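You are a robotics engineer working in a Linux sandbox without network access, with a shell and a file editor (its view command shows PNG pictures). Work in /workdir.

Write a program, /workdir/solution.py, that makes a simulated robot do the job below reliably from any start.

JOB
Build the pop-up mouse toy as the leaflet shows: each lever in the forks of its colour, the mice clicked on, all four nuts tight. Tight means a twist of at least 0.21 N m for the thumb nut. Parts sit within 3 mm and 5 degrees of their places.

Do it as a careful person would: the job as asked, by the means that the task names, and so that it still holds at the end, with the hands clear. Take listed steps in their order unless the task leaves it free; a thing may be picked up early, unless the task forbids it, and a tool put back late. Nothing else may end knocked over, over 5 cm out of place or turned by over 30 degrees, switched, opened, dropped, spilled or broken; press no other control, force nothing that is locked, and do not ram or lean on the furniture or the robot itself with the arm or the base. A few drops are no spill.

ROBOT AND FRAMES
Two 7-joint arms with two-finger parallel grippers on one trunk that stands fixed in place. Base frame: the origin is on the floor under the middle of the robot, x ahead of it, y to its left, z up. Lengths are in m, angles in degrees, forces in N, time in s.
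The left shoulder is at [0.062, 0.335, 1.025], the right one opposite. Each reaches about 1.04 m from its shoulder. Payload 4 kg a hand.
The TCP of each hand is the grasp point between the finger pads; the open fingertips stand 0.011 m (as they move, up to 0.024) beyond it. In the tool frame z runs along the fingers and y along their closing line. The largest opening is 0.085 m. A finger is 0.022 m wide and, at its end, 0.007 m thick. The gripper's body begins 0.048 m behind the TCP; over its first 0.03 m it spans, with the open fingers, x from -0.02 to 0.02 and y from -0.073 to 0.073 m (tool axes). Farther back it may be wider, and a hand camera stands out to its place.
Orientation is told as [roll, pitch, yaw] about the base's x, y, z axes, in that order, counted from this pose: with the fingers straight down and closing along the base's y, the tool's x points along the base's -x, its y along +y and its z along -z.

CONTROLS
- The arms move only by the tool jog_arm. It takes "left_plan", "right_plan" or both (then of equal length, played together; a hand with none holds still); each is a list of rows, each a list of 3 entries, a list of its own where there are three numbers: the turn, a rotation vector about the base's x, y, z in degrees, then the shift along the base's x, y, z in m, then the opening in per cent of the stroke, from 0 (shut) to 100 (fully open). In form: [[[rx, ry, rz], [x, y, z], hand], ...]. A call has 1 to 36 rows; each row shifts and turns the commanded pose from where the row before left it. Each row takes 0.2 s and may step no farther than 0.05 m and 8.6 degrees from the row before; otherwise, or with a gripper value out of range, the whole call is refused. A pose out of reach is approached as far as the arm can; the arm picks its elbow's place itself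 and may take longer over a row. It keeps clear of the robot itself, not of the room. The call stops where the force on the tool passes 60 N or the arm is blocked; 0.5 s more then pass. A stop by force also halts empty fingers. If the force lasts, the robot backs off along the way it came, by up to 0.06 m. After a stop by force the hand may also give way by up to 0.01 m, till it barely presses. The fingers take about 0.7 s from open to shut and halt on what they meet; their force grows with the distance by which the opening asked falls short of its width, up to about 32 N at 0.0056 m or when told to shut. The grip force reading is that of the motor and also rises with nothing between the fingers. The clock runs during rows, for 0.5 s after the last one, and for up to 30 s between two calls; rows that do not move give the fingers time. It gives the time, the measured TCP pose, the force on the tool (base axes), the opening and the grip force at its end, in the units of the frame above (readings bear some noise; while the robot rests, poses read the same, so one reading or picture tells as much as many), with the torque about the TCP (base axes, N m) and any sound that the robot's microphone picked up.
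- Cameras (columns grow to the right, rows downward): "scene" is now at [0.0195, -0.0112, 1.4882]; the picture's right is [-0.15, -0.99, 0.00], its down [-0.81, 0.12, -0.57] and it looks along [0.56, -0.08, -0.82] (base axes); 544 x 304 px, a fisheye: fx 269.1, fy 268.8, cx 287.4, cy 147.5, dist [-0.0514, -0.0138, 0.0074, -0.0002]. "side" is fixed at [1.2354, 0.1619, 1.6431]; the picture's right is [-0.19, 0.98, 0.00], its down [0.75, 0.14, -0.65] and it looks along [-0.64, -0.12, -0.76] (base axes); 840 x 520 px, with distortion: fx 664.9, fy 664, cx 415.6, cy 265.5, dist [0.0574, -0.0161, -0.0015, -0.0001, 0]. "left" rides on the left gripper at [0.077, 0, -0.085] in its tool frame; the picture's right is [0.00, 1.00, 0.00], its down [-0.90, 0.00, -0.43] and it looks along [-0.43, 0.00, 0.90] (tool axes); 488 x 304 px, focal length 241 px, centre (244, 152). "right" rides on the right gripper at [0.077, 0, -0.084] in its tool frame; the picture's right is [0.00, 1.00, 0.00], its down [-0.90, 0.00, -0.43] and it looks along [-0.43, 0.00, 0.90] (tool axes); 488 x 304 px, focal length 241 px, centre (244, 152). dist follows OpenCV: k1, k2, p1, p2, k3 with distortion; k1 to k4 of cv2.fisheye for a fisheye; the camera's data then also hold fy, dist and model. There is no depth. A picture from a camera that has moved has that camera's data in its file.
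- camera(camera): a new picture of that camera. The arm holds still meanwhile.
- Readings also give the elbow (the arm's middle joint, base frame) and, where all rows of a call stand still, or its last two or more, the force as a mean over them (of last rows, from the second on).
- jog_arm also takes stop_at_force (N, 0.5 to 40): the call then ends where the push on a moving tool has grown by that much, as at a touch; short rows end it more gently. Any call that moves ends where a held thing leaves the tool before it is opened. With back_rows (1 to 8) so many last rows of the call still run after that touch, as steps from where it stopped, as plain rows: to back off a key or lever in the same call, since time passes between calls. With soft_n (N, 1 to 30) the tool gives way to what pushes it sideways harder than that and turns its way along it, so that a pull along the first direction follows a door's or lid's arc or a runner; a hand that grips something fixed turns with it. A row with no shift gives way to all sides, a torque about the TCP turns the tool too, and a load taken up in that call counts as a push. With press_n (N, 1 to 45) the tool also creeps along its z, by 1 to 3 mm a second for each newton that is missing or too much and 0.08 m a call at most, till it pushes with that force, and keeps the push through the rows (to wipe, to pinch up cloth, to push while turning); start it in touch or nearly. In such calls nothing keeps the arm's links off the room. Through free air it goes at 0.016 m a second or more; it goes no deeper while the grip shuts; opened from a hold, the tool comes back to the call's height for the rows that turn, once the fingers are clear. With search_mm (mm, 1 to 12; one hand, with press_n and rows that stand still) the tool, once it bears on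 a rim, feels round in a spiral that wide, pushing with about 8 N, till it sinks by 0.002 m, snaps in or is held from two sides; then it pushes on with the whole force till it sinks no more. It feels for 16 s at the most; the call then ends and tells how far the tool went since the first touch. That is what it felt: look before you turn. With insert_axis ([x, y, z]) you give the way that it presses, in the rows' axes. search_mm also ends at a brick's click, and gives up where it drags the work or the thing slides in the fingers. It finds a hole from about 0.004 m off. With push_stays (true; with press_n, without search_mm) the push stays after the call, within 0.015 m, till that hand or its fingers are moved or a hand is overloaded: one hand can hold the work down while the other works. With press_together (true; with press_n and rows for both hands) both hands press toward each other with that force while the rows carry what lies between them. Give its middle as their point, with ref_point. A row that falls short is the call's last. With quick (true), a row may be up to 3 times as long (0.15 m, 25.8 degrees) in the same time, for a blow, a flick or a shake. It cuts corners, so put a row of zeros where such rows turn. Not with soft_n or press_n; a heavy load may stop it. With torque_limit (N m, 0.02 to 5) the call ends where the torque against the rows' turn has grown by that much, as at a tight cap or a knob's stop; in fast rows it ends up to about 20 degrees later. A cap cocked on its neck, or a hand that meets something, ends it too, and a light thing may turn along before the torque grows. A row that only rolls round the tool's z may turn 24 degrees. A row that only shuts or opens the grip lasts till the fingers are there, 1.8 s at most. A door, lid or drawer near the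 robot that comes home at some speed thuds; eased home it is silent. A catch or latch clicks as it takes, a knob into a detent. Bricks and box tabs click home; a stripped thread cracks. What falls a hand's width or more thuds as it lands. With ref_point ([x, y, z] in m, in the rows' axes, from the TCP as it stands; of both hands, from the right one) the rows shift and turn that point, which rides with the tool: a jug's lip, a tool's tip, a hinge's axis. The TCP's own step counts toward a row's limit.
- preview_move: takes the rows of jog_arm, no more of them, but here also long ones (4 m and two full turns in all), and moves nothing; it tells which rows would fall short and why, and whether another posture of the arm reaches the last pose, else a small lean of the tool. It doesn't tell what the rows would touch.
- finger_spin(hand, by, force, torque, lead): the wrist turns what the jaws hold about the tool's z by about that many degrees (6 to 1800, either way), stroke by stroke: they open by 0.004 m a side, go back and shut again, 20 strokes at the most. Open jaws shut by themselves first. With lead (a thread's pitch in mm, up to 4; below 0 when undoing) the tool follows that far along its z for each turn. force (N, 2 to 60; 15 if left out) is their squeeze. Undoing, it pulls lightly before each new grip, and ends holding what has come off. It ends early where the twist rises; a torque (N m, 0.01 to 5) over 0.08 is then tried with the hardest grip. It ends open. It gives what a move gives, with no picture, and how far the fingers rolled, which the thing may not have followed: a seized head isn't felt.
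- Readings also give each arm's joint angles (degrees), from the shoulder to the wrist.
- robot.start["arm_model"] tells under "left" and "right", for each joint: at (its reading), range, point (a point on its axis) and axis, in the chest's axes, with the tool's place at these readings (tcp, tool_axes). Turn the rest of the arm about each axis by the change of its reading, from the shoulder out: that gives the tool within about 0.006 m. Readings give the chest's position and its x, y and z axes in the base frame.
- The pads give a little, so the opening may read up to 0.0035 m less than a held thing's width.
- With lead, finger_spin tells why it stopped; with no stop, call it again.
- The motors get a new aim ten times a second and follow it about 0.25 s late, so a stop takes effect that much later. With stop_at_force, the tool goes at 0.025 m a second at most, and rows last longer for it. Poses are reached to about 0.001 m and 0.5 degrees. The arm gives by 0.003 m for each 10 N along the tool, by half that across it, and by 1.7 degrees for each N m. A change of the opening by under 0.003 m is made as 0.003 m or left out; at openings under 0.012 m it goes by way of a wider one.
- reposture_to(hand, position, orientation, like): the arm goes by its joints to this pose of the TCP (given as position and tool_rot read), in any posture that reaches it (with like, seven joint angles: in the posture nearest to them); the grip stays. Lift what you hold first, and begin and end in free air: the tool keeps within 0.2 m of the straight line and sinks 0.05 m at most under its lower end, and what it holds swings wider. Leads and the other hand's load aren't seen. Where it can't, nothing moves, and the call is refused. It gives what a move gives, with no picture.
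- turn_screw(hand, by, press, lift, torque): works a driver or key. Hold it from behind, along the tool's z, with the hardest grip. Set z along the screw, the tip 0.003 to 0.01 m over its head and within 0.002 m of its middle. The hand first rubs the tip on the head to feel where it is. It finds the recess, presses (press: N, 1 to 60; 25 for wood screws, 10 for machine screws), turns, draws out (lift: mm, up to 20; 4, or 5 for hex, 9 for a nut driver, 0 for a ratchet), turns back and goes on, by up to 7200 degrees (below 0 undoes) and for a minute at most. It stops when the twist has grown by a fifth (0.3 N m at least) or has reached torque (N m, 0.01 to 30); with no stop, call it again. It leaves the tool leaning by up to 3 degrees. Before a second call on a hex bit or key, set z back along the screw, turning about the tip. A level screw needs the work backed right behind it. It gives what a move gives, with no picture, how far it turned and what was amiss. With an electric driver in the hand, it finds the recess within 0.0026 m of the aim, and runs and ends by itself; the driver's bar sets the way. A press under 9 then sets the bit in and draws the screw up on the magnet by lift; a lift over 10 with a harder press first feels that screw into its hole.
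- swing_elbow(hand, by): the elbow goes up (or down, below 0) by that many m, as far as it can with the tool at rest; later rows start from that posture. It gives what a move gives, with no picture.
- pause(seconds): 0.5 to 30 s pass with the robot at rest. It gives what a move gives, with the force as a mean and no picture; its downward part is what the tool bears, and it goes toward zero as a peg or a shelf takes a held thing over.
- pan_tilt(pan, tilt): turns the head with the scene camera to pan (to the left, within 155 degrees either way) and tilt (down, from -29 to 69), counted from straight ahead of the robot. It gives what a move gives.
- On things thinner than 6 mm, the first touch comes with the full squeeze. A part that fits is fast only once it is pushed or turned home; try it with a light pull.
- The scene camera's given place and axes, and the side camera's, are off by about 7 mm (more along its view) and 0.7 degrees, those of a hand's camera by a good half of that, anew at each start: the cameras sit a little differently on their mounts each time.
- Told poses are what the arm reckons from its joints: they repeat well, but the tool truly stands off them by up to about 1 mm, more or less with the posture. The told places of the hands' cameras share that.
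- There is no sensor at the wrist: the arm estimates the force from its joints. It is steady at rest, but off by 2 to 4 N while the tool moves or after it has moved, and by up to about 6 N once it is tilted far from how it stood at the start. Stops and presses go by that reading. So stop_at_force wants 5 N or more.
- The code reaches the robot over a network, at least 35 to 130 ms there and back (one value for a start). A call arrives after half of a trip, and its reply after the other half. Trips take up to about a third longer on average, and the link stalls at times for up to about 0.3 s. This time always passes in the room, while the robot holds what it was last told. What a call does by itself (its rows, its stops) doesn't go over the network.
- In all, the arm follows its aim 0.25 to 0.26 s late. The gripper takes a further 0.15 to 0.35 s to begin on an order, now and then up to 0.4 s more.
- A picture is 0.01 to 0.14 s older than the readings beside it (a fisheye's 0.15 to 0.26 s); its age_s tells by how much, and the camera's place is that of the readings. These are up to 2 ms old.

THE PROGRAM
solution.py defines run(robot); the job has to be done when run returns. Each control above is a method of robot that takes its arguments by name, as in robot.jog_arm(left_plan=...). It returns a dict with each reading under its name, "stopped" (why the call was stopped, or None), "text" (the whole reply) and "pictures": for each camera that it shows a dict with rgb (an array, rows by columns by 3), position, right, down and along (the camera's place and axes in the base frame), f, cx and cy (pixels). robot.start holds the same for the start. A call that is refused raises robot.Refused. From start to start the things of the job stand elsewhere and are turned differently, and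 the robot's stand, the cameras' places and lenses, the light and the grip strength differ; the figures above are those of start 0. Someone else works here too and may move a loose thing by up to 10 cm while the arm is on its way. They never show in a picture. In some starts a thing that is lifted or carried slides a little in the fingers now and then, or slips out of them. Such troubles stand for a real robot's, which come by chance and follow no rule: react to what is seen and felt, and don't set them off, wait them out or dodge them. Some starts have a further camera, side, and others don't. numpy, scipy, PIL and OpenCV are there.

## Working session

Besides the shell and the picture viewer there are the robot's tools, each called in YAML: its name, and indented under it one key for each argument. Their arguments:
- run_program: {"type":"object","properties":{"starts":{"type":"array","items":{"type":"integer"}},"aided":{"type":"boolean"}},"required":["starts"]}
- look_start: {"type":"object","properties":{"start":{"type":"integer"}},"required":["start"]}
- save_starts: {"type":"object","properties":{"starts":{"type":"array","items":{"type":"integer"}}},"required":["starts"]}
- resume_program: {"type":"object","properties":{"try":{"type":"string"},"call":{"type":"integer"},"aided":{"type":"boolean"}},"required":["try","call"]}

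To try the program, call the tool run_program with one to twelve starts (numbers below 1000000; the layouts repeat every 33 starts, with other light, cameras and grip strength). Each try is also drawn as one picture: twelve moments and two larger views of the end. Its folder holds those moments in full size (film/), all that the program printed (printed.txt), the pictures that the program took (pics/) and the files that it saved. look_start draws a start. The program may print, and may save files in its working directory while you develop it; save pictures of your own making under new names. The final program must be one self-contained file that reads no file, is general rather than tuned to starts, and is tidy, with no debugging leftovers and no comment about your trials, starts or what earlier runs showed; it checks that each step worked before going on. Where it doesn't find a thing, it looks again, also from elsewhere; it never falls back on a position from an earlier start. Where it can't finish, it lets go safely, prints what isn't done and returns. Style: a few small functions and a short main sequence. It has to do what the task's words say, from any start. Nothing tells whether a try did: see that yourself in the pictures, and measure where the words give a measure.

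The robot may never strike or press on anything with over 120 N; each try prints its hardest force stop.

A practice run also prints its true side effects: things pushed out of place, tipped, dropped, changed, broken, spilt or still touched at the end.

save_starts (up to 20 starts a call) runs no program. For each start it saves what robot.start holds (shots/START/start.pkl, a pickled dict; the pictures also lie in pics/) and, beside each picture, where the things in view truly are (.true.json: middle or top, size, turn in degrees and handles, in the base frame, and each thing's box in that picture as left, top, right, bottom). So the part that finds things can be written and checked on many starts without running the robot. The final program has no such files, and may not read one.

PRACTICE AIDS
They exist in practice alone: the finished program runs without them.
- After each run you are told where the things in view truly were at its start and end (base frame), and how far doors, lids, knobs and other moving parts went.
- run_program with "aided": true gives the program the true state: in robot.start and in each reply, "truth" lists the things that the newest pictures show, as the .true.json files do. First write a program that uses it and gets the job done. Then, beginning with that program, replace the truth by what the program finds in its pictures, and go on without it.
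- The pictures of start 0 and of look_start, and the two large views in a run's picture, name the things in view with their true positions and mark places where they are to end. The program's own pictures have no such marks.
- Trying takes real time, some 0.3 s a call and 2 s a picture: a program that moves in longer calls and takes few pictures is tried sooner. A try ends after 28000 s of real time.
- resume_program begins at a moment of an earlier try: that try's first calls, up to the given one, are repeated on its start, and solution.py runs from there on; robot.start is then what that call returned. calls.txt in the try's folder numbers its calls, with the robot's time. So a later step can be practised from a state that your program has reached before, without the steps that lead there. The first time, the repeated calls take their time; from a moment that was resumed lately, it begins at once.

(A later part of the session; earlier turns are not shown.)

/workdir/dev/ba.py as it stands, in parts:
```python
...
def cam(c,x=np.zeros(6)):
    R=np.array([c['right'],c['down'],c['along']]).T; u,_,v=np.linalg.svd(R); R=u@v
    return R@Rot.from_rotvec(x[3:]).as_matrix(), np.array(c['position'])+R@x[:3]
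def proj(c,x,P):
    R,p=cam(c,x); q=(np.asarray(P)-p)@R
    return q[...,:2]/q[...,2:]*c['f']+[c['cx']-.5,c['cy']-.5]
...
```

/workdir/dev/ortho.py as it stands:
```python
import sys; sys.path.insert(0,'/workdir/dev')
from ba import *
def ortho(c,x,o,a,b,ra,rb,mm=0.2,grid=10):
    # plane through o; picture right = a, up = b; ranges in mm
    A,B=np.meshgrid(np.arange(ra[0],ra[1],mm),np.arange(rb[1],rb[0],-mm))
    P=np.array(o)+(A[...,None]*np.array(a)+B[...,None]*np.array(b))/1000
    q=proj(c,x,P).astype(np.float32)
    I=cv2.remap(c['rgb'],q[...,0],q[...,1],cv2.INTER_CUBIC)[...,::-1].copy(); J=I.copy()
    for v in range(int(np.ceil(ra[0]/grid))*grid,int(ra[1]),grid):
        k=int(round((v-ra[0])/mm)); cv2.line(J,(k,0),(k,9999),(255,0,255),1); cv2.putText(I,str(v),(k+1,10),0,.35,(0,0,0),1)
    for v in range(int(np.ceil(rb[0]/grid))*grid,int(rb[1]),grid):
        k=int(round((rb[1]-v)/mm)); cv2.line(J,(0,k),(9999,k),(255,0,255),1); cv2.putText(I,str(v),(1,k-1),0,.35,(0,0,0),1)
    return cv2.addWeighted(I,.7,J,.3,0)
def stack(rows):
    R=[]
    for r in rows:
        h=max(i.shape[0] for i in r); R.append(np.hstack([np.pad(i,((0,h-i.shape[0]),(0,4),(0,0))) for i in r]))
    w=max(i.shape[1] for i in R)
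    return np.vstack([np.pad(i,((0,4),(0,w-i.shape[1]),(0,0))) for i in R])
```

View /tmp/a.png

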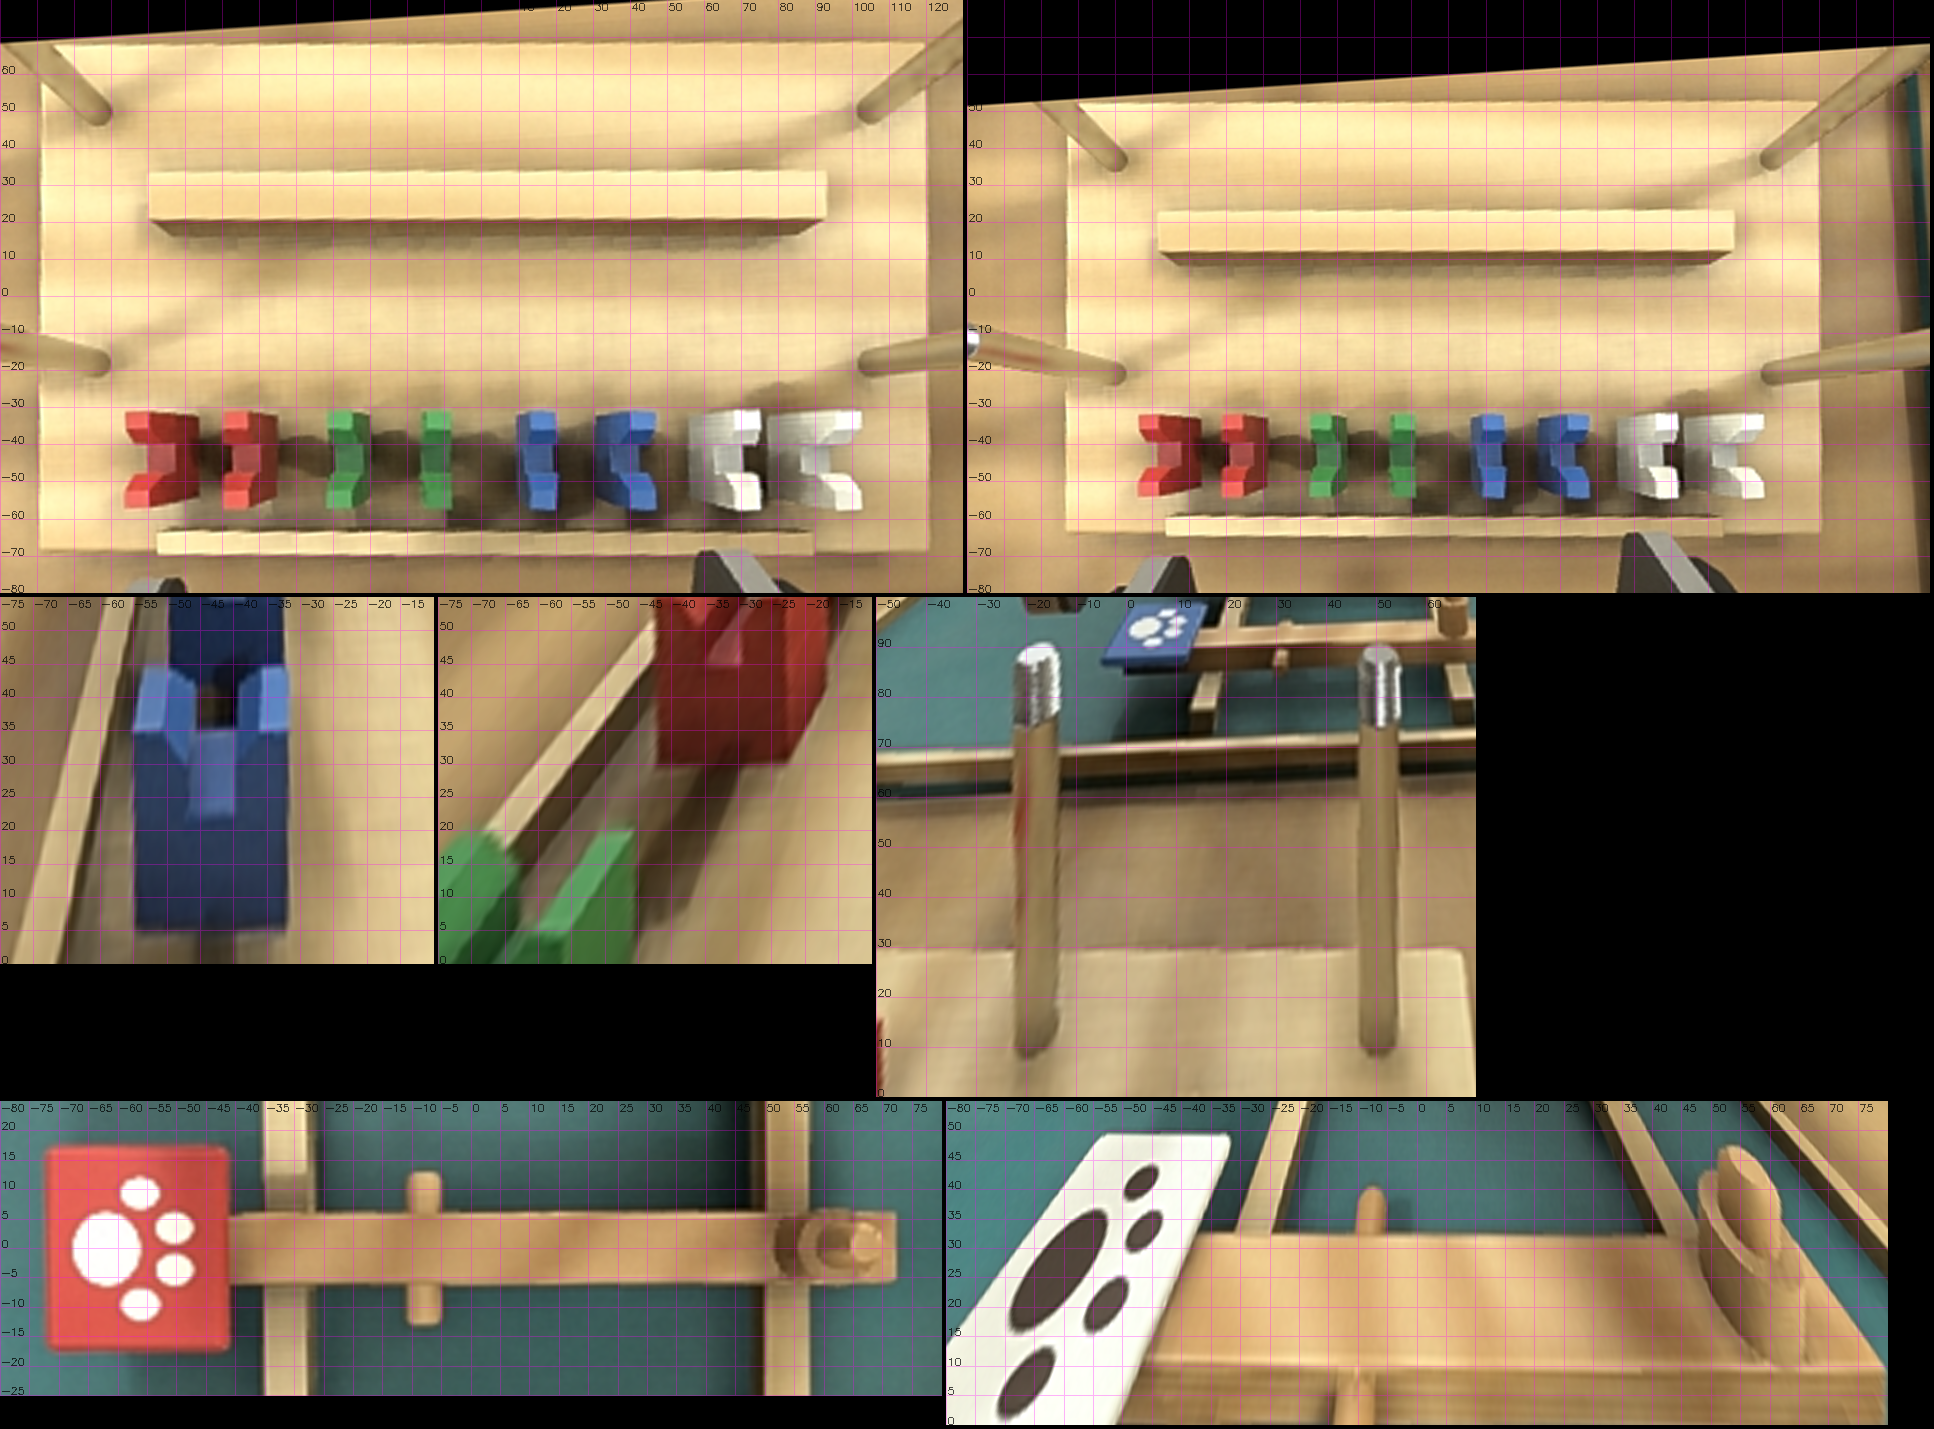

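```bash
cd /workdir; mkdir -p src; cat > src/a_geom.py <<'E'
from dataclasses import dataclass, field
from itertools import product

import cv2
import numpy as np
from scipy.spatial import ConvexHull, cKDTree
from scipy.spatial.transform import Rotation

# ---------------------------------------------------------------- geometry
MM = 0.001
UP = np.array([0.0, 0.0, 1.0])
norm = np.linalg.norm


def pose(at=(0, 0, 0), **turns):
    """A 4x4 pose; the turns x=, y=, z= (degrees) follow each other about its own axes."""
    T = np.eye(4)
    T[:3, 3] = at
    for axis, degrees in turns.items():
        T[:3, :3] = T[:3, :3] @ Rotation.from_euler(axis, degrees, degrees=True).as_matrix()
    return T


def mm(*values):
    return np.array(values, float) * MM


def inv(T):
    return np.linalg.inv(T)


def moved(T, points):
    return np.asarray(points) @ T[:3, :3].T + T[:3, 3]


def shifted(T, by):
    return pose(by) @ T


def unit(v):
    return v / (norm(v, axis=-1, keepdims=True) + 1e-12)


def heading(v):
    return np.degrees(np.arctan2(v[1], v[0]))


def wrap(degrees):
    return (degrees + 180) % 360 - 180


def angle(a, b):
    return np.degrees(np.arccos(np.clip(unit(a) @ unit(b), -1, 1)))


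def turn_between(A, B):
    return Rotation.from_matrix(B[:3, :3] @ A[:3, :3].T).as_rotvec(degrees=True)


def box(xs, ys, zs):
    return np.array(list(product(xs, ys, zs)), float) * MM


def lathe(profile, at=(0, 0, 0), sides=24, **turns):
    """The points of a turned solid; the profile holds (radius, height) in mm."""
    a = np.arange(sides) * 2 * np.pi / sides
    rings = [np.c_[r * np.cos(a), r * np.sin(a), np.full(sides, z)] for r, z in profile]
    return moved(pose(mm(*at), **turns), np.vstack(rings) * MM)


def spot(radius, at, **turns):
    """A painted disc or the mouth of a hole, lying in a face."""
    return lathe([(radius, -0.3), (radius, 0.06)], at, 16, **turns)


def ball(radius, at):
    return lathe([(radius * np.cos(a), radius * np.sin(a)) for a in (-1.2, -0.6, 0, 0.6, 1.2)], at, 10)


class Shape:
    """Convex solids, each with a colour; knows which of its edges a camera sees."""

    def __init__(self, *solids, pitch=1.5 * MM):
        self.solids = solids
        self.hulls = [ConvexHull(points) for _, points in solids]
        planes = [np.unique(h.equations.round(7), axis=0) for h in self.hulls]
        self.planes = np.vstack(planes)
        self.first = np.cumsum([0] + [len(p) for p in planes[:-1]])
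        rows = [(k, *row) for k, h in enumerate(self.hulls) for row in self.edge_points(h, pitch)]
        solid, ends, point, along, n1, n2 = map(np.array, zip(*rows))
        bend = (n1 * n2).sum(1, keepdims=True)
        bare = np.ones(len(point), bool)
        for a, b in ((n1, n2), (n2, n1)):
            bare &= self.distance(point + 3e-5 * (a - unit(b - bend * a))) > 0
        self.solid, self.ends, self.point, self.along, self.n1, self.n2 = (
            a[bare] for a in (solid, ends, point, along, n1, n2))
        self.sharp = bend[bare, 0] < 0.75

    @staticmethod
    def edge_points(hull, pitch):
        for i, k in product(range(len(hull.simplices)), range(3)):
            j = hull.neighbors[i, k]
            n1, n2 = hull.equations[i, :3], hull.equations[j, :3]
            if j > i and n1 @ n2 < 0.9999:
                ia, ib = np.delete(hull.simplices[i], k)
                a, b = hull.points[ia], hull.points[ib]
                count = int(np.ceil(norm(b - a) / pitch - 0.3))
                for t in (np.arange(count) + 0.5) / max(count, 1):
                    yield (ia,ib,t), a + t * (b - a), unit(b - a), n1, n2

    def distance(self, points):
        """Roughly how far the points lie outside."""
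        d = points @ self.planes[:, :3].T + self.planes[:, 3]
        return np.maximum.reduceat(d, self.first, axis=1).min(1)

    def hides(self, eye, points, margin=0.3 * MM):
        """Whether the shape lies between the eye and each point."""
        ray = points - eye
        length = norm(ray, axis=1, keepdims=True)
        rate = ((ray / length) @ self.planes[:, :3].T + 1e-9).astype(np.float32)
        t = -(self.planes[:, :3] @ eye + self.planes[:, 3]).astype(np.float32) / rate
        enter = np.maximum.reduceat(np.where(rate < 0, t, 0), self.first, axis=1)
        leave = np.minimum.reduceat(np.where(rate > 0, t, 9), self.first, axis=1)
        return (np.minimum(leave, length - margin) - enter > 0.1 * MM).any(1)

    def edges(self, eye):
        """The indices of the edge points seen from the eye."""
        sight = unit(eye - self.point)
        f1, f2 = (sight * self.n1).sum(1), (sight * self.n2).sum(1)
        seen = np.flatnonzero(((f1 > 0) != (f2 > 0)) | (self.sharp & (f1 > 0)))
        return seen[~self.hides(eye, self.point[seen])]
E
cat > dev/measure.py <<'E'
import sys; sys.path[:0]=['/workdir/dev','/workdir/src']
from a_geom import *
import ba, pickle
from scipy.optimize import least_squares
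def tensor(rgb):
    I=cv2.resize(rgb.astype(np.float32),None,fx=2,fy=2,interpolation=cv2.INTER_CUBIC); I=cv2.GaussianBlur(I,(0,0),1.0)
    gx,gy=cv2.Sobel(I,-1,1,0)/4,cv2.Sobel(I,-1,0,1)/4
    return np.dstack([(gx*gx).mean(2),(gx*gy).mean(2),(gy*gy).mean(2)])
def search(c,q,n,r):
    if 'J' not in c: c['J']=tensor(c['rgb'])
    s=np.arange(-r-1,r+1.01,.25); p=((q[:,None]+s[:,None]*n[:,None])*2+.5).astype(np.float32)
    J=cv2.remap(c['J'],p[...,0],p[...,1],cv2.INTER_LINEAR)
    gn=J[...,0]*n[:,:1]**2+2*J[...,1]*n[:,:1]*n[:,1:]+J[...,2]*n[:,1:]**2
    g=np.sqrt(np.maximum(gn-1.5*(J[...,0]+J[...,2]-gn),0))
    pk=(g[:,1:-1]>g[:,:-2])&(g[:,1:-1]>=g[:,2:])
    sc=pk*g[:,1:-1]/(g[:,1:-1]+10)*np.exp(-.5*(s[1:-1]/r*1.3)**2)
    k=sc.argmax(1)+1; i=np.arange(len(q))
    a,b,d=g[i,k-1],g[i,k],g[i,k+1]
    off=s[k]+.25*np.clip(.5*(a-d)/(a-2*b+d-1e-6),-1,1)
    return off,(sc.max(1)>0)*b**2/(b**2+36)
FING=Shape(*[('k',box((-13,13),(s*41.5,s*58),(-30,12))) for s in(1,-1)],*[('k',box((-20,20),(s*46,s*75),(-60,-20))) for s in(1,-1)])
def measure(make,dims,items,cal,free,rounds=(5,4,3,2,2,1.5,1.5),freecal=False,fixpose=(),show=None):
    # items: list of (pose, views); a pose may be 'tool'
    names=[k for k in dims if k in free or free=='all']
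    def unpack(v):
        d=dict(dims); d.update(zip(names,v[:len(names)])); v=v[len(names):]
        Ts=[]
        for i,(T,_) in enumerate(items):
            w=v[6*i:6*i+6]; D=np.eye(4); D[:3,:3]=Rotation.from_rotvec(w[3:],degrees=True).as_matrix(); D[:3,3]=w[:3]*MM; Ts.append(None if T is None else T@D)
        w=v[-6:]
        return d,Ts,cal+np.r_[w[:3]*MM,np.radians(w[3:])]
    v=np.r_[[dims[k] for k in names],np.zeros(6*len(items)+6)].astype(float); v0=v.copy()
    pw=np.r_[np.full(len(names),.3),np.tile([1e3 if k in fixpose else .1 for k in range(6)],len(items)),np.full(6,.01 if freecal else 1e3)]
    def tool(c): T=np.eye(4); T[:3,:3]=c['tR']; T[:3,3]=c['tp']; return T
    for r in rounds:
        d,Ts,x=unpack(v); S=Shape(*make(d)); obs=[]
        for i,(T0,views) in enumerate(items):
            for c in views:
                T=tool(c) if T0 is None else Ts[i]
                eye=ba.cam(c,x)[1]; k=S.edges(moved(inv(T),eye)); P=moved(T,S.point[k])
                q=ba.proj(c,x,P); t=ba.proj(c,x,P+S.along[k]@T[:3,:3].T*1e-4)-q
                ok=(q>4).all(1)&(q<[483,299]).all(1)&(P[:,2]>.7505)
                if T0 is not None: ok&=~FING.hides(moved(inv(tool(c)),eye),moved(inv(tool(c)),P))
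                if ok.sum()<5: continue
                k,q,t=k[ok],q[ok],unit(t[ok]); n=t[:,::-1]*[1,-1]
                off,w=search(c,q,n,r); obs.append((i,c,k,q+off[:,None]*n,n,w,q,off))
        ofs=np.cumsum([0]+[len(p) for _,p in S.solids])[S.solid]
        def res(v):
            d,Ts,x=unpack(v); V=np.vstack([p for _,p in make(d)])
            a,b=V[ofs+S.ends[:,0].astype(int)],V[ofs+S.ends[:,1].astype(int)]; Pm=a+S.ends[:,2:]*(b-a)
            return np.concatenate([((ba.proj(c,x,moved(tool(c) if Ts[i] is None else Ts[i],Pm[k]))-q)*n).sum(1)*w for i,c,k,q,n,w,_,_ in obs]+[(v-v0)*pw*.1])
        v=least_squares(res,v,loss='cauchy',f_scale=r/4,max_nfev=6,diff_step=None).x
    d,Ts,x=unpack(v)
    print({k:round(float(d[k]),2) for k in names}); print('med res',np.median(np.abs(res(v))).round(3),'cal',np.round(x[:3]*1000,2),np.degrees(x[3:]).round(2))
    for T in Ts:
        if T is not None: print(np.round(T[:3,3]*1000,1),Rotation.from_matrix(T[:3,:3]).as_euler('xyz',degrees=True).round(2))
    if show:
        ims=[]
        for i,c,k,qq,n,w,q,off in [obs[j] for j in show[0]]:
            z=show[1]; lo=np.maximum(q.min(0)-6,0).astype(int); hi=(q.max(0)+6).astype(int)
            I=cv2.resize(c['rgb'][lo[1]:hi[1],lo[0]:hi[0],::-1],None,fx=z,fy=z,interpolation=cv2.INTER_CUBIC)
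            for p,o,ww in zip((q-lo+.5)*z,off,w): cv2.circle(I,(int(p[0]),int(p[1])),1,(0,255,0) if abs(o)<.6 and ww>.3 else (0,0,255),-1)
            ims.append(I)
        return d,Ts,x,ims
    return d,Ts,x
E
cat > dev/m1.py <<'E'
from measure import *
from ortho import stack
S=pickle.load(open('runs/005_start2/shots.pkl','rb')); x=np.load('dev/cal2.npy')
def base(d):
    g=lambda k:d[k]
    s=[('w',box((-69,69),(-120,120),(0,g('ph')))),('w',box((g('r0'),g('r1')),(-g('rl'),g('rl')),(g('ph'),g('rh')))),('w',box((g('f0'),g('f1')),(-g('fl'),g('fl')),(g('ph'),g('fh'))))]
    for u,v in product((g('s0'),g('s1')),(-g('sv'),g('sv'))): s.append(('m',lathe([(g('sr'),g('ph')),(g('sr'),g('sh'))],(u,v,0))))
    for c,k in product((-1.5,-.5,.5,1.5),(-1,1)):
        ys=(c*g('pitch')+k*g('yi'),c*g('pitch')+k*g('yo')); u=g('u')
        s.append(('c',box((u-g('hl'),u+g('hl')),ys,(g('ph'),g('nb')))))
        for e in(-1,1):
            s.append(('c',np.array([(u+e*a,y,z) for y in ys for a,z in[(g('hl'),g('nb')),(g('hl'),g('top')),(g('fw'),g('top')),(g('nw'),g('fz')),(g('nw'),g('nb'))]])*MM))
    return s
D=dict(ph=12,r0=16,r1=28,rl=85,rh=26,f0=-68,f1=-62,fl=85,fh=20,s0=-18.5,s1=49.5,sv=105,sr=4,sh=89,pitch=40,yi=7,yo=14,u=-43,hl=11,nb=28,top=41,fw=7,nw=3.3,fz=36)
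d,Ts,x2,ims=measure(base,D,[(pose([.57,.1015,.75],z=-3),S[:10])],x,'all',freecal=True,show=([5,7,8],2.5))
def lever(d):
    g=lambda k:d[k]
    s=[('w',box((g('b0'),g('b1')),(-g('bw'),g('bw')),(-g('bh'),g('bh')))),('c',box((g('p0'),g('p1')),(-g('pw'),g('pw')),(g('bh'),g('pt')))),
       ('w',lathe([(g('pr'),-g('pl')),(g('pr'),g('pl'))],sides=12,x=90)),('w',lathe([(g('or'),g('bh')),(g('or'),g('oh'))],(g('ou'),0,0))),
       ('w',lathe([(g('gr'),g('oh')),(g('gr'),g('gz')),(g('gt'),g('gh'))],(g('ou'),0,0)))]
    s+=[('p',spot(g('a0'),(g('a1'),0,g('pt'))))]+[('p',spot(g('t0'),(u,k*v,g('pt')))) for k in(1,-1) for u,v in[(g('t1'),g('t2')),(g('t3'),g('t4'))]]
    return s
D={'b0':-63,'b1':79,'bw':6,'bh':5,'p0':-63,'p1':-33,'pw':17,'pt':9,'pr':3,'pl':13,'or':6,'oh':17,'ou':65,'gr':3.5,'gz':25,'gt':2.4,'gh':27,'a0':5.8,'a1':-52,'t0':3,'t1':-46.5,'t2':9.1,'t3':-41,'t4':3.4}
d,Ts,_,ims2=measure(lever,D,[(pose([.596,y,.769]),S[10:15]) for y in(.3182,.3823,.4465)],x2,'all',show=([5,6,8,9,13],3))
np.save('dev/cal2b.npy',x2)
cv2.imwrite('/tmp/a.png',stack([ims[:2],[ims[2]]+ims2[:1],ims2[1:4]]))
E
time python3 dev/m1.py
```

```text
{'ph': 10.45, 'r0': 16.27, 'r1': 28.09, 'rl': 84.1, 'rh': 26.1, 'f0': -68.05, 'f1': -62.21, 'fl': 84.17, 'fh': 19.78, 's0': -18.03, 's1': 50.11, 'sv': 104.23, 'sr': 3.91, 'sh': 86.84, 'pitch': 42.82, 'yi': 9.28, 'yo': 12.33, 'u': -43.07, 'hl': 11.02, 'nb': 28.15, 'top': 40.76, 'fw': 6.84, 'nw': 3.4, 'fz': 35.29}
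med res 0.187 cal [-0.7   0.11  1.08] [ 0.04  0.25 -0.35]
[570.1 101.1 752.3] [-0.1  -0.03 -3.07]
{'b0': -58.22, 'b1': 80.33, 'bw': 5.93, 'bh': 4.65, 'p0': -61.57, 'p1': -32.63, 'pw': 16.43, 'pt': 9.04, 'pr': 2.84, 'pl': 12.94, 'or': 6.04, 'oh': 17.34, 'ou': 65.29, 'gr': 3.53, 'gz': 25.43, 'gt': 2.26, 'gh': 27.41, 'a0': 5.84, 'a1': -51.72, 't0': 2.74, 't1': -46.11, 't2': 9.15, 't3': -40.5, 't4': 3.45}
med res 0.225 cal [-1.   -0.29  1.08] [-0.08  0.42 -0.71]
[595.9 317.8 768.7] [-0.31  0.15  0.56]
[595.3 382.4 768.6] [-0.07  0.19  0.5 ]
[594.8 446.8 768.4] [-0.28  0.12  0.42]
real	0m12.773s
user	0m23.847s
sys	0m0.380s
```

View /tmp/a.png

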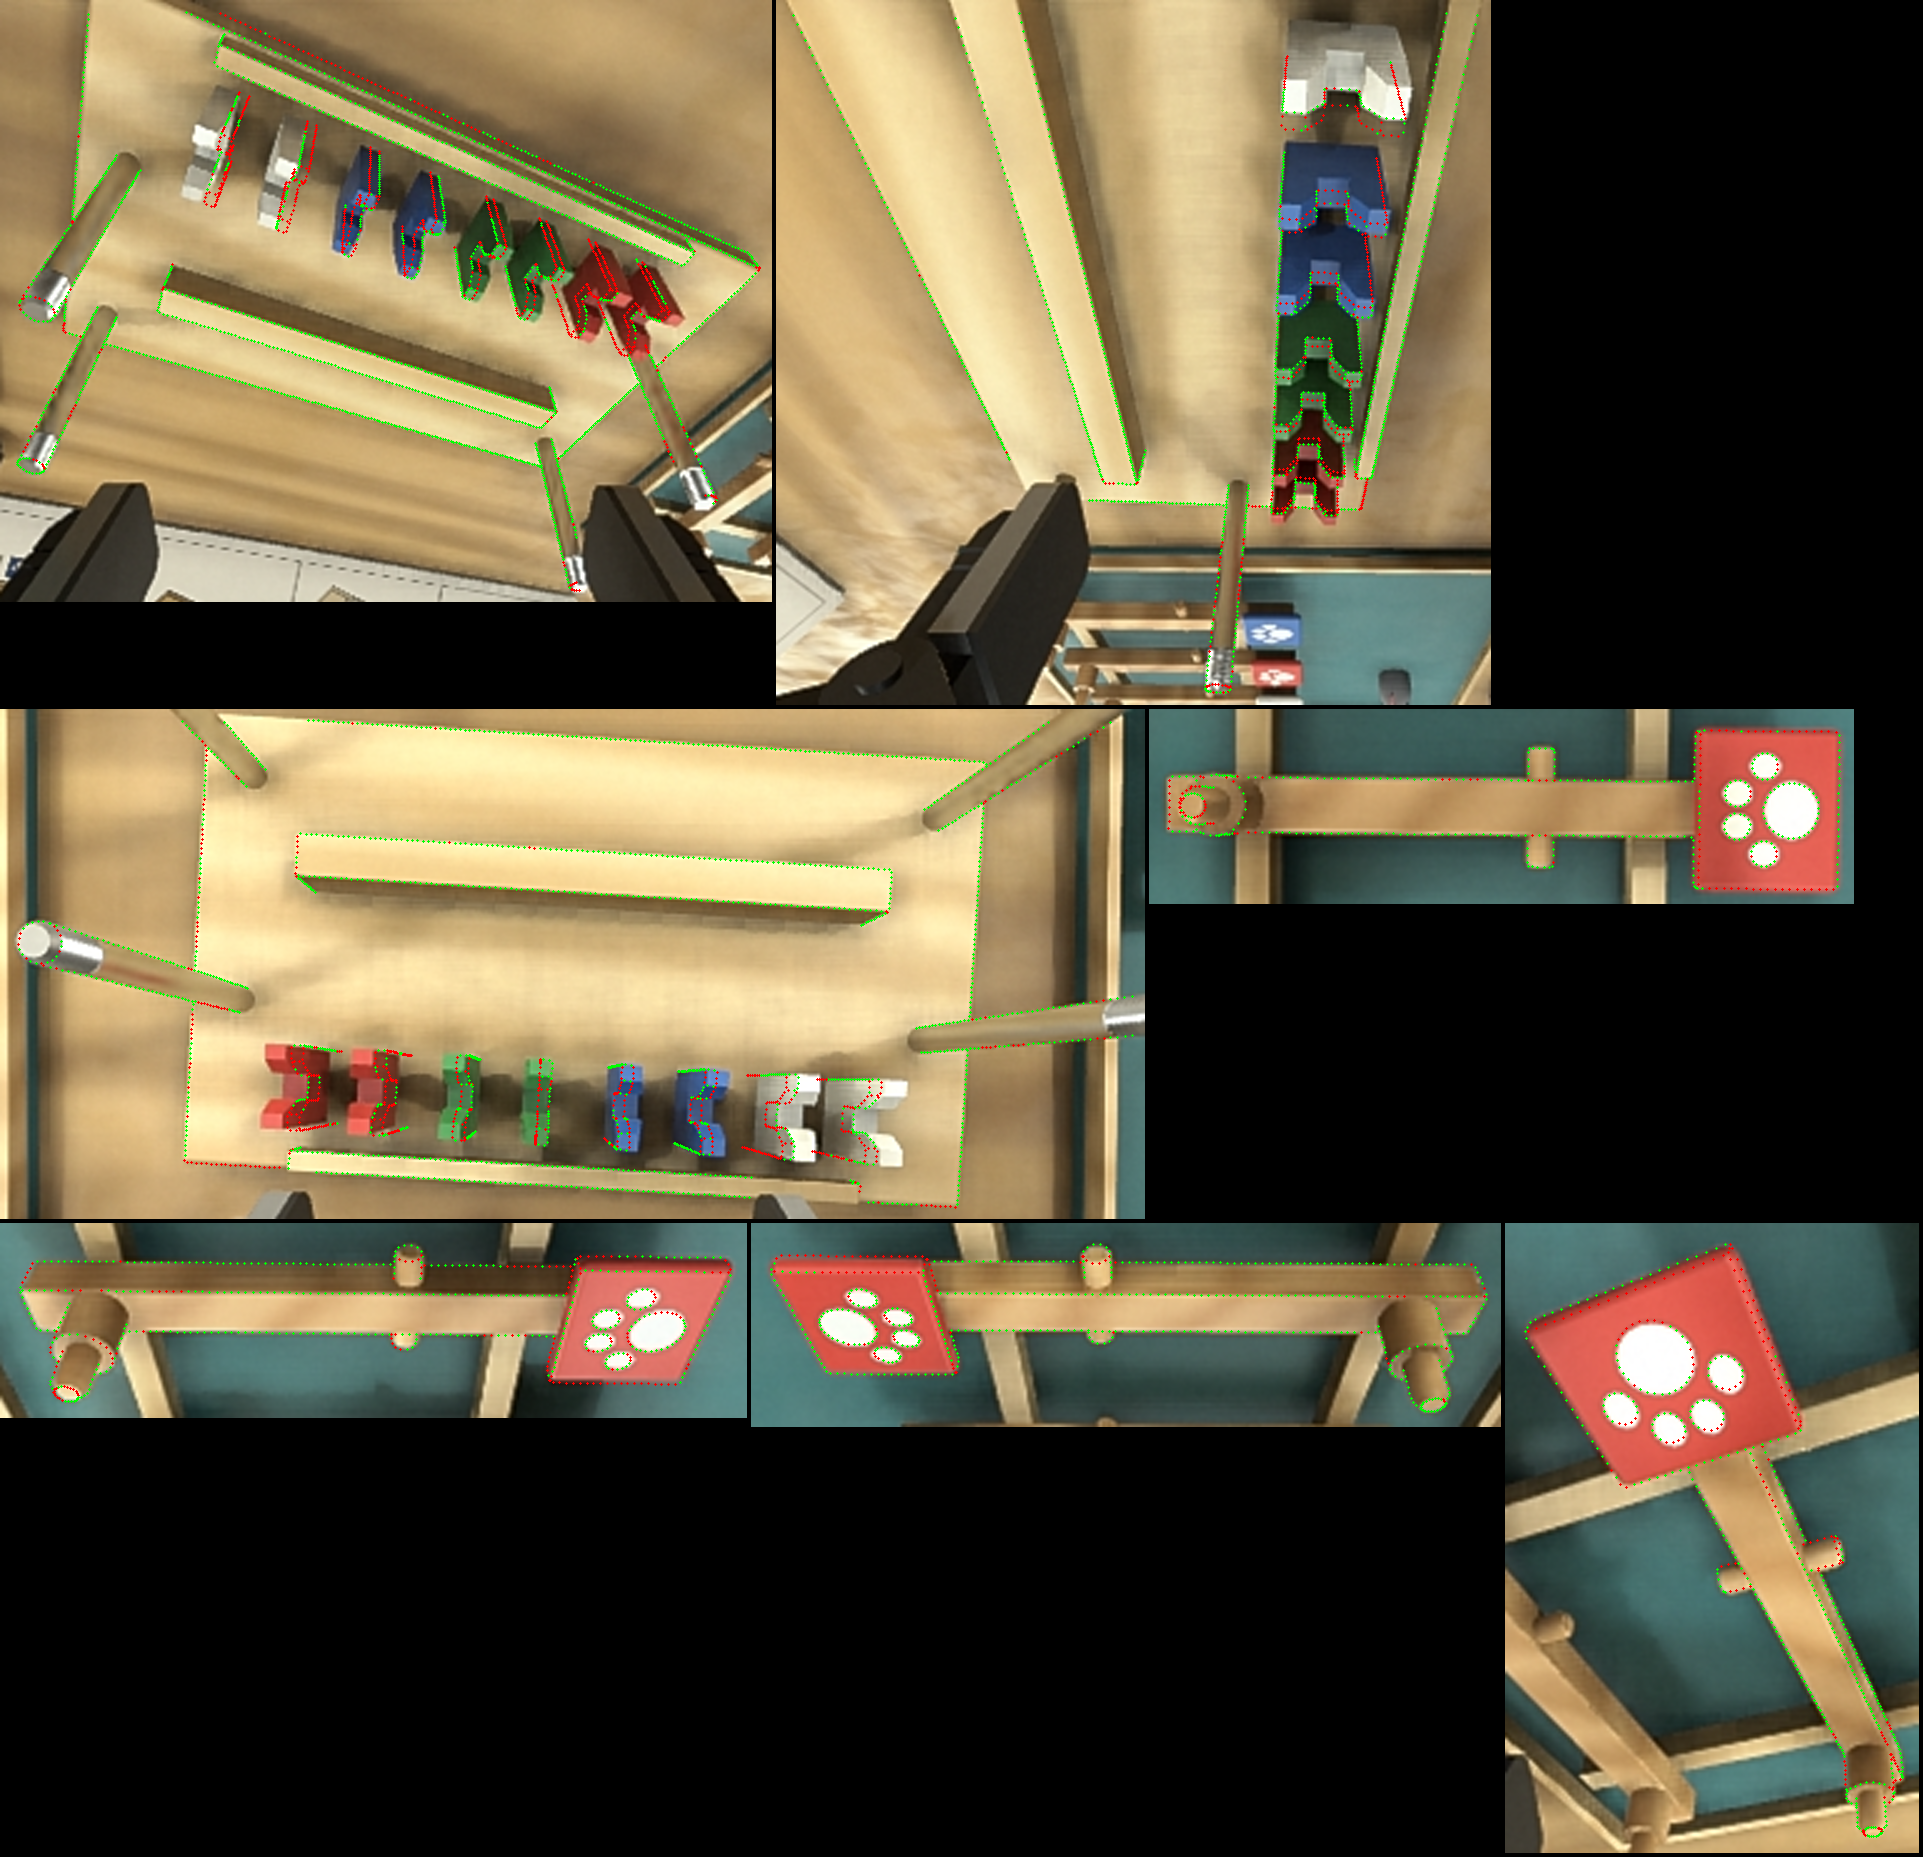

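```bash
cd /workdir; sed -i 's/pitch=40,yi=7,yo=14/pitch=44,yi=7.5,yo=14/; s/sv=105/sv=104/; s/x,.all.,freecal=True,show=(\[5,7,8\],2.5))/x,[k for k in D if k!="ph"],freecal=True,show=([5,7,8],2))/' dev/m1.py; python3 dev/m1.py; python3 - <<'E'
import sys; sys.path.insert(0,'/workdir/dev')
from ortho import *
S=pickle.load(open('runs/005_start2/shots.pkl','rb')); x=np.load('dev/cal2b.npy')
X=np.array([1.,0,0]); Y=np.array([0,1.,0]); Z=np.array([0,0,1.])
def face(c,o,r=20,mm=.11,x=x):
    R,p=cam(c,x); d=np.array(o)-p; d/=np.linalg.norm(d); a=np.cross(R[:,1],d); a/=np.linalg.norm(a); b=np.cross(a,d)
    return ortho(c,x,o,a,b,(-r,r),(-r,r),mm,5)
m=[.47,.447,.768]; m2=[.386,.487,.761]
r1=[face(S[i],m) for i in(15,16,17,18,19)]
r2=[face(S[i],m2) for i in(16,19,20,21)]+[face(S[20],m)]
z=np.zeros(6)
r3=[face(S[29],[.429,-.208,.763],x=z),face(S[28],[.429,-.208,.763],x=z),face(S[29],[.474,-.288,.811],x=z),face(S[27],[.54,-.227,.811],x=z),ortho(S[22],z,[.635,-.195,.779],-Y,X,(40,130),(-50,50),.27)]
cv2.imwrite('/tmp/b.png',stack([r1,r2,r3]))
E
```

```text
{'r0': 16.31, 'r1': 28.13, 'rl': 84.1, 'rh': 27.6, 'f0': -68.0, 'f1': -62.16, 'fl': 84.17, 'fh': 21.26, 's0': -17.98, 's1': 50.14, 'sv': 104.21, 'sr': 3.91, 'sh': 88.34, 'pitch': 46.05, 'yi': 7.3, 'yo': 14.05, 'u': -43.05, 'hl': 10.98, 'nb': 29.83, 'top': 42.13, 'fw': 6.86, 'nw': 3.45, 'fz': 36.83}
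med res 0.195 cal [-0.66  0.11  1.08] [ 0.04  0.24 -0.35]
[570.  101.  750.8] [-0.11 -0.01 -3.07]
{'b0': 225.59, 'b1': 80.01, 'bw': 5.9, 'bh': 5.03, 'p0': -61.68, 'p1': -32.58, 'pw': 16.77, 'pt': 8.48, 'pr': 2.86, 'pl': 12.93, 'or': 6.04, 'oh': 17.02, 'ou': 65.2, 'gr': 3.53, 'gz': 25.09, 'gt': 2.27, 'gh': 27.07, 'a0': 5.81, 'a1': -51.71, 't0': 2.74, 't1': -46.14, 't2': 9.16, 't3': -40.53, 't4': 3.45}
med res 0.162 cal [-0.66 -0.23  1.08] [-0.09  0.3  -0.58]
[595.7 318.1 769.4] [0.02 0.15 0.41]
[595.4 382.5 769.2] [0.19 0.24 0.35]
[595.  446.7 768.9] [-0.13  0.22  0.32]
```

View /tmp/b.png

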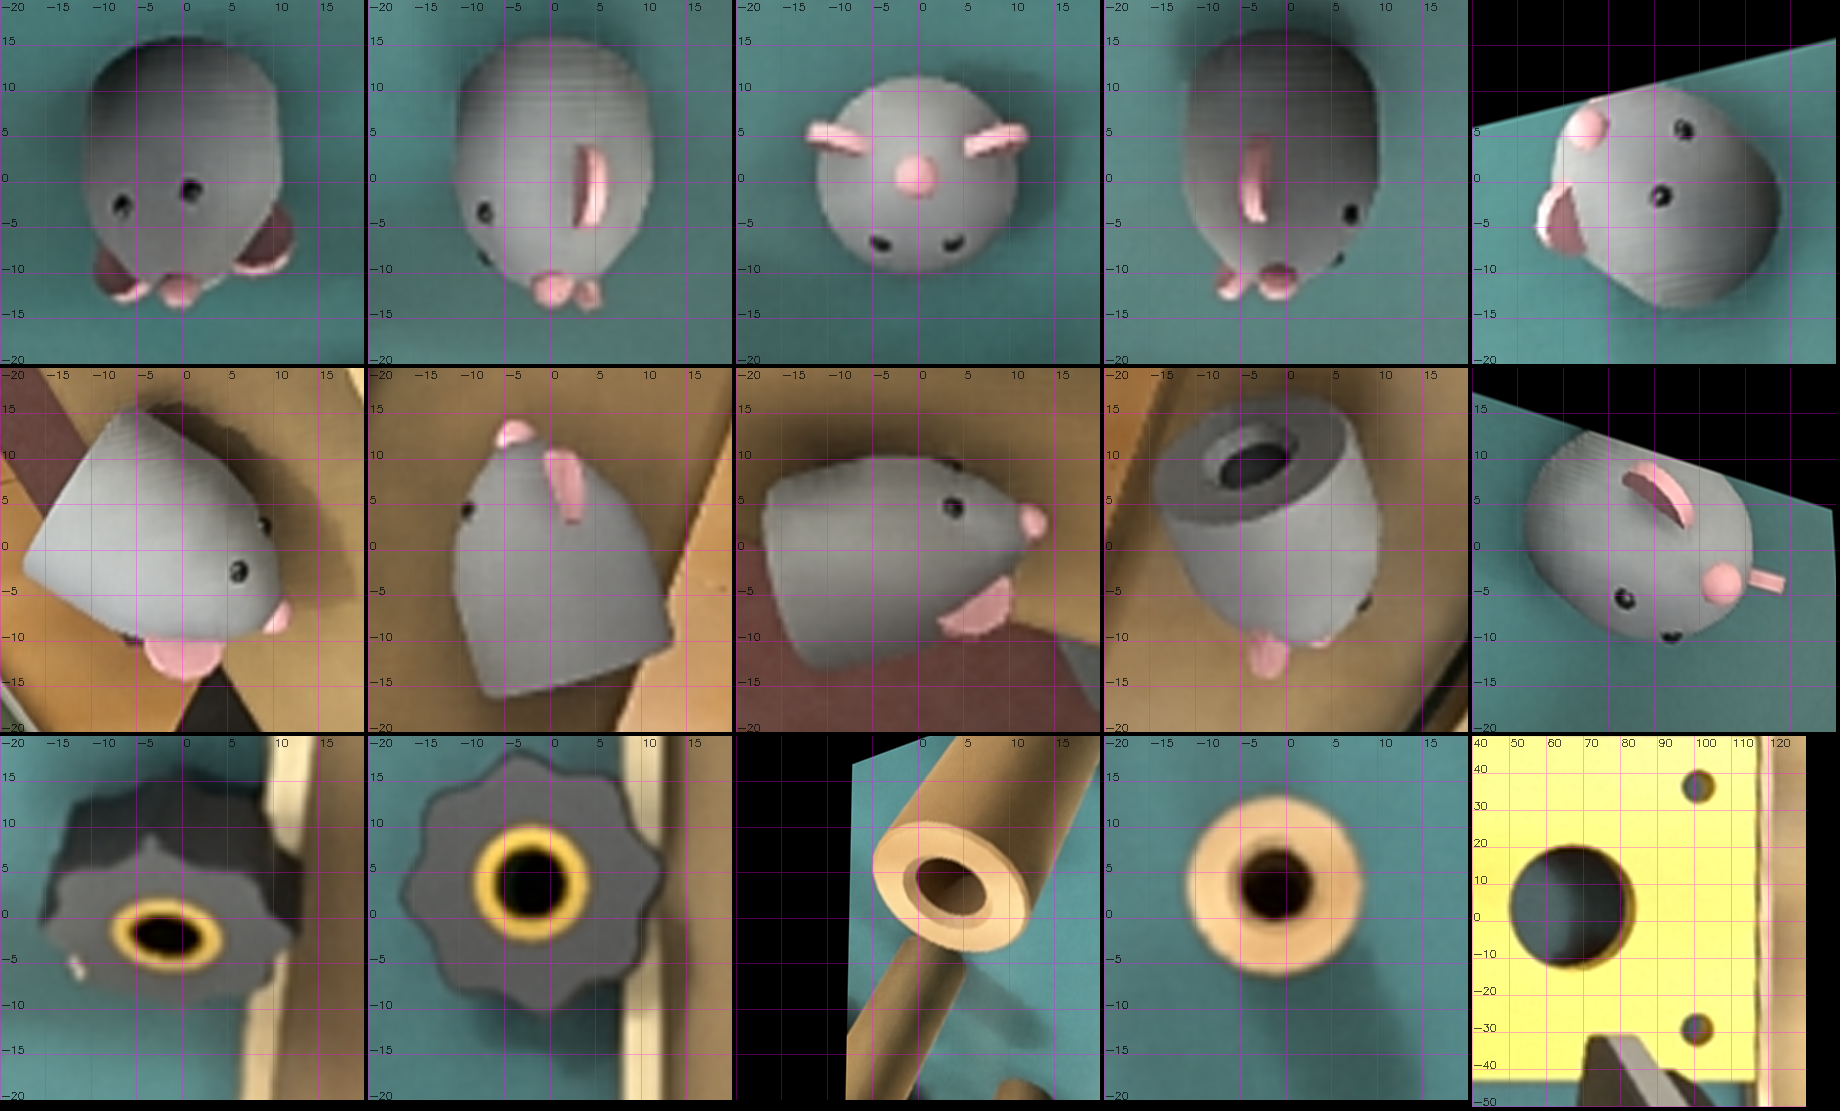

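```bash
cd /workdir; cat > dev/m2.py <<'E'
from measure import *
from ortho import stack
S=pickle.load(open('runs/005_start2/shots.pkl','rb')); x=np.load('dev/cal2b.npy')
def board(d):
    g=lambda k:d[k]
    return [('y',box((-g('w'),g('w')),(-g('l'),g('l')),(-8,0)))]+[('h',spot(g('R'),(g('o'),k*g('p'),0))) for k in(-1.5,-.5,.5,1.5)]+[('h',spot(g('r'),(a*g('a'),b*g('b'),0))) for a in(1,-1) for b in(1,-1)]
d,Ts,xr,ims=measure(board,dict(w=48,l=120,R=17,o=0,p=46,r=4.7,a=34,b=104),[(pose([.635,-.195,.779]),S[22:26])],np.array([.002,-.004,0,0,0,0]),'all',rounds=(10,8,6,4,3,2,2,1.5),freecal=True,show=([0],2))
def spacer(d):
    g=lambda k:d[k]
    return [('w',lathe([(g('r'),-g('h')),(g('r'),0)])),('h',spot(g('i'),(0,0,0)))]
d,Ts,_,ims2=measure(spacer,dict(r=10,h=56,i=5),[(pose([.54,-.227,.811]),S[26:28]+S[29:31]),(pose([.474,-.288,.811]),S[26:31])],xr,'all',show=([1],3))
def mouse(d):
    g=lambda k:d[k]
    s=[('g',lathe([(g('r'),0),(g('r'),10),(g('r14'),14),(g('r18'),18),(g('r22'),22),(g('r25'),25)])),('p',ball(g('nr'),(0,0,g('nz')))),('h',spot(g('sr'),(0,0,0),x=180))]
    for k in(1,-1):
        s+=[('p',lathe([(g('er'),-g('et')),(g('er'),g('et'))],(g('eu'),k*g('ev'),g('ez')),12,z=-k*g('ea'),y=90)),('k',ball(g('yr'),(g('yu'),k*g('yv'),g('yz'))))]
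    return s
D=dict(r=11,r14=10.3,r18=8.7,r22=5.8,r25=2.8,nr=2.3,nz=26,sr=5.3,er=4.7,et=1,eu=4,ev=7.5,ez=19.5,ea=18,yr=1.3,yu=-7.3,yv=4,yz=18)
best=None
d,Ts,_,ims3=measure(mouse,D,[(pose([.4695,.447,.755]),S[15:21])],x,'all',show=([0,1,2,3],5))
def finger(d):
    g=lambda k:d[k]
    return [('k',np.array([(a*xx,k*y,z) for a in(1,-1) for xx,y,z in[(11,g('yo'),g('z0')),(11,g('yo'),g('z1')),(g('xw'),42.55,g('z0')),(g('xw'),42.55,g('z1')-g('c')),(g('xw')-g('c'),42.55,g('z1')),(11,g('ym'),g('z0')),(11,g('ym'),g('z1'))]])*MM) for k in(1,-1)]
d,Ts,_,ims4=measure(finger,dict(yo=50,z0=-26.5,z1=11,xw=10.5,c=1.5,ym=43.7),[(None,S[:12])],x,'all',show=([0],4))
d,Ts,_,ims5=measure(finger,dict(yo=50,z0=-26.5,z1=11,xw=10.5,c=1.5,ym=43.7),[(None,S[22:])],xr,'all',show=([0],4))
cv2.imwrite('/tmp/a.png',stack([ims+ims2+ims3,ims4,ims5]))
E
python3 dev/m2.py
```

```text
{'w': 47.56, 'l': 118.48, 'R': 17.61, 'o': -0.06, 'p': 45.43, 'r': 4.59, 'a': 33.57, 'b': 102.66}
med res 0.135 cal [ 0.4   3.62 -4.72] [-0.08  0.11 -0.06]
[ 635.2 -196.   779.8] [-0.15  0.03 -0.09]
{'r': 10.09, 'h': 54.56, 'i': 4.32}
med res 0.193 cal [-0.01  3.64 -6.69] [ 0.1   0.2  -0.06]
[ 540.6 -227.5  810.2] [-0.49  0.37  2.05]
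[ 474.2 -288.8  810.9] [ 0.01 -0.12  1.04]
{'r': 11.07, 'r14': 10.37, 'r18': 8.51, 'r22': 5.62, 'r25': 2.3, 'nr': 2.12, 'nz': 25.38, 'sr': 5.3, 'er': 4.37, 'et': 0.85, 'eu': 3.68, 'ev': 7.11, 'ez': 18.15, 'ea': 14.09, 'yr': 1.31, 'yu': -6.61, 'yv': 3.57, 'yz': 18.48}
med res 0.171 cal [-0.66  0.11  1.08] [ 0.    0.32 -0.25]
[470.5 446.8 756.3] [0.26 0.19 0.18]
{'yo': 48.31, 'z0': -184.15, 'z1': -146.57, 'xw': 12.03, 'c': 4.02, 'ym': 44.18}
med res 0.294 cal [  -0.18   68.56 -140.01] [-0.2   0.15 -0.35]
{'yo': 51.36, 'z0': -77.2, 'z1': -40.01, 'xw': 11.97, 'c': 4.99, 'ym': 50.35}
med res 0.197 cal [  0.4   26.48 -51.86] [0.26 0.1  0.08]
```

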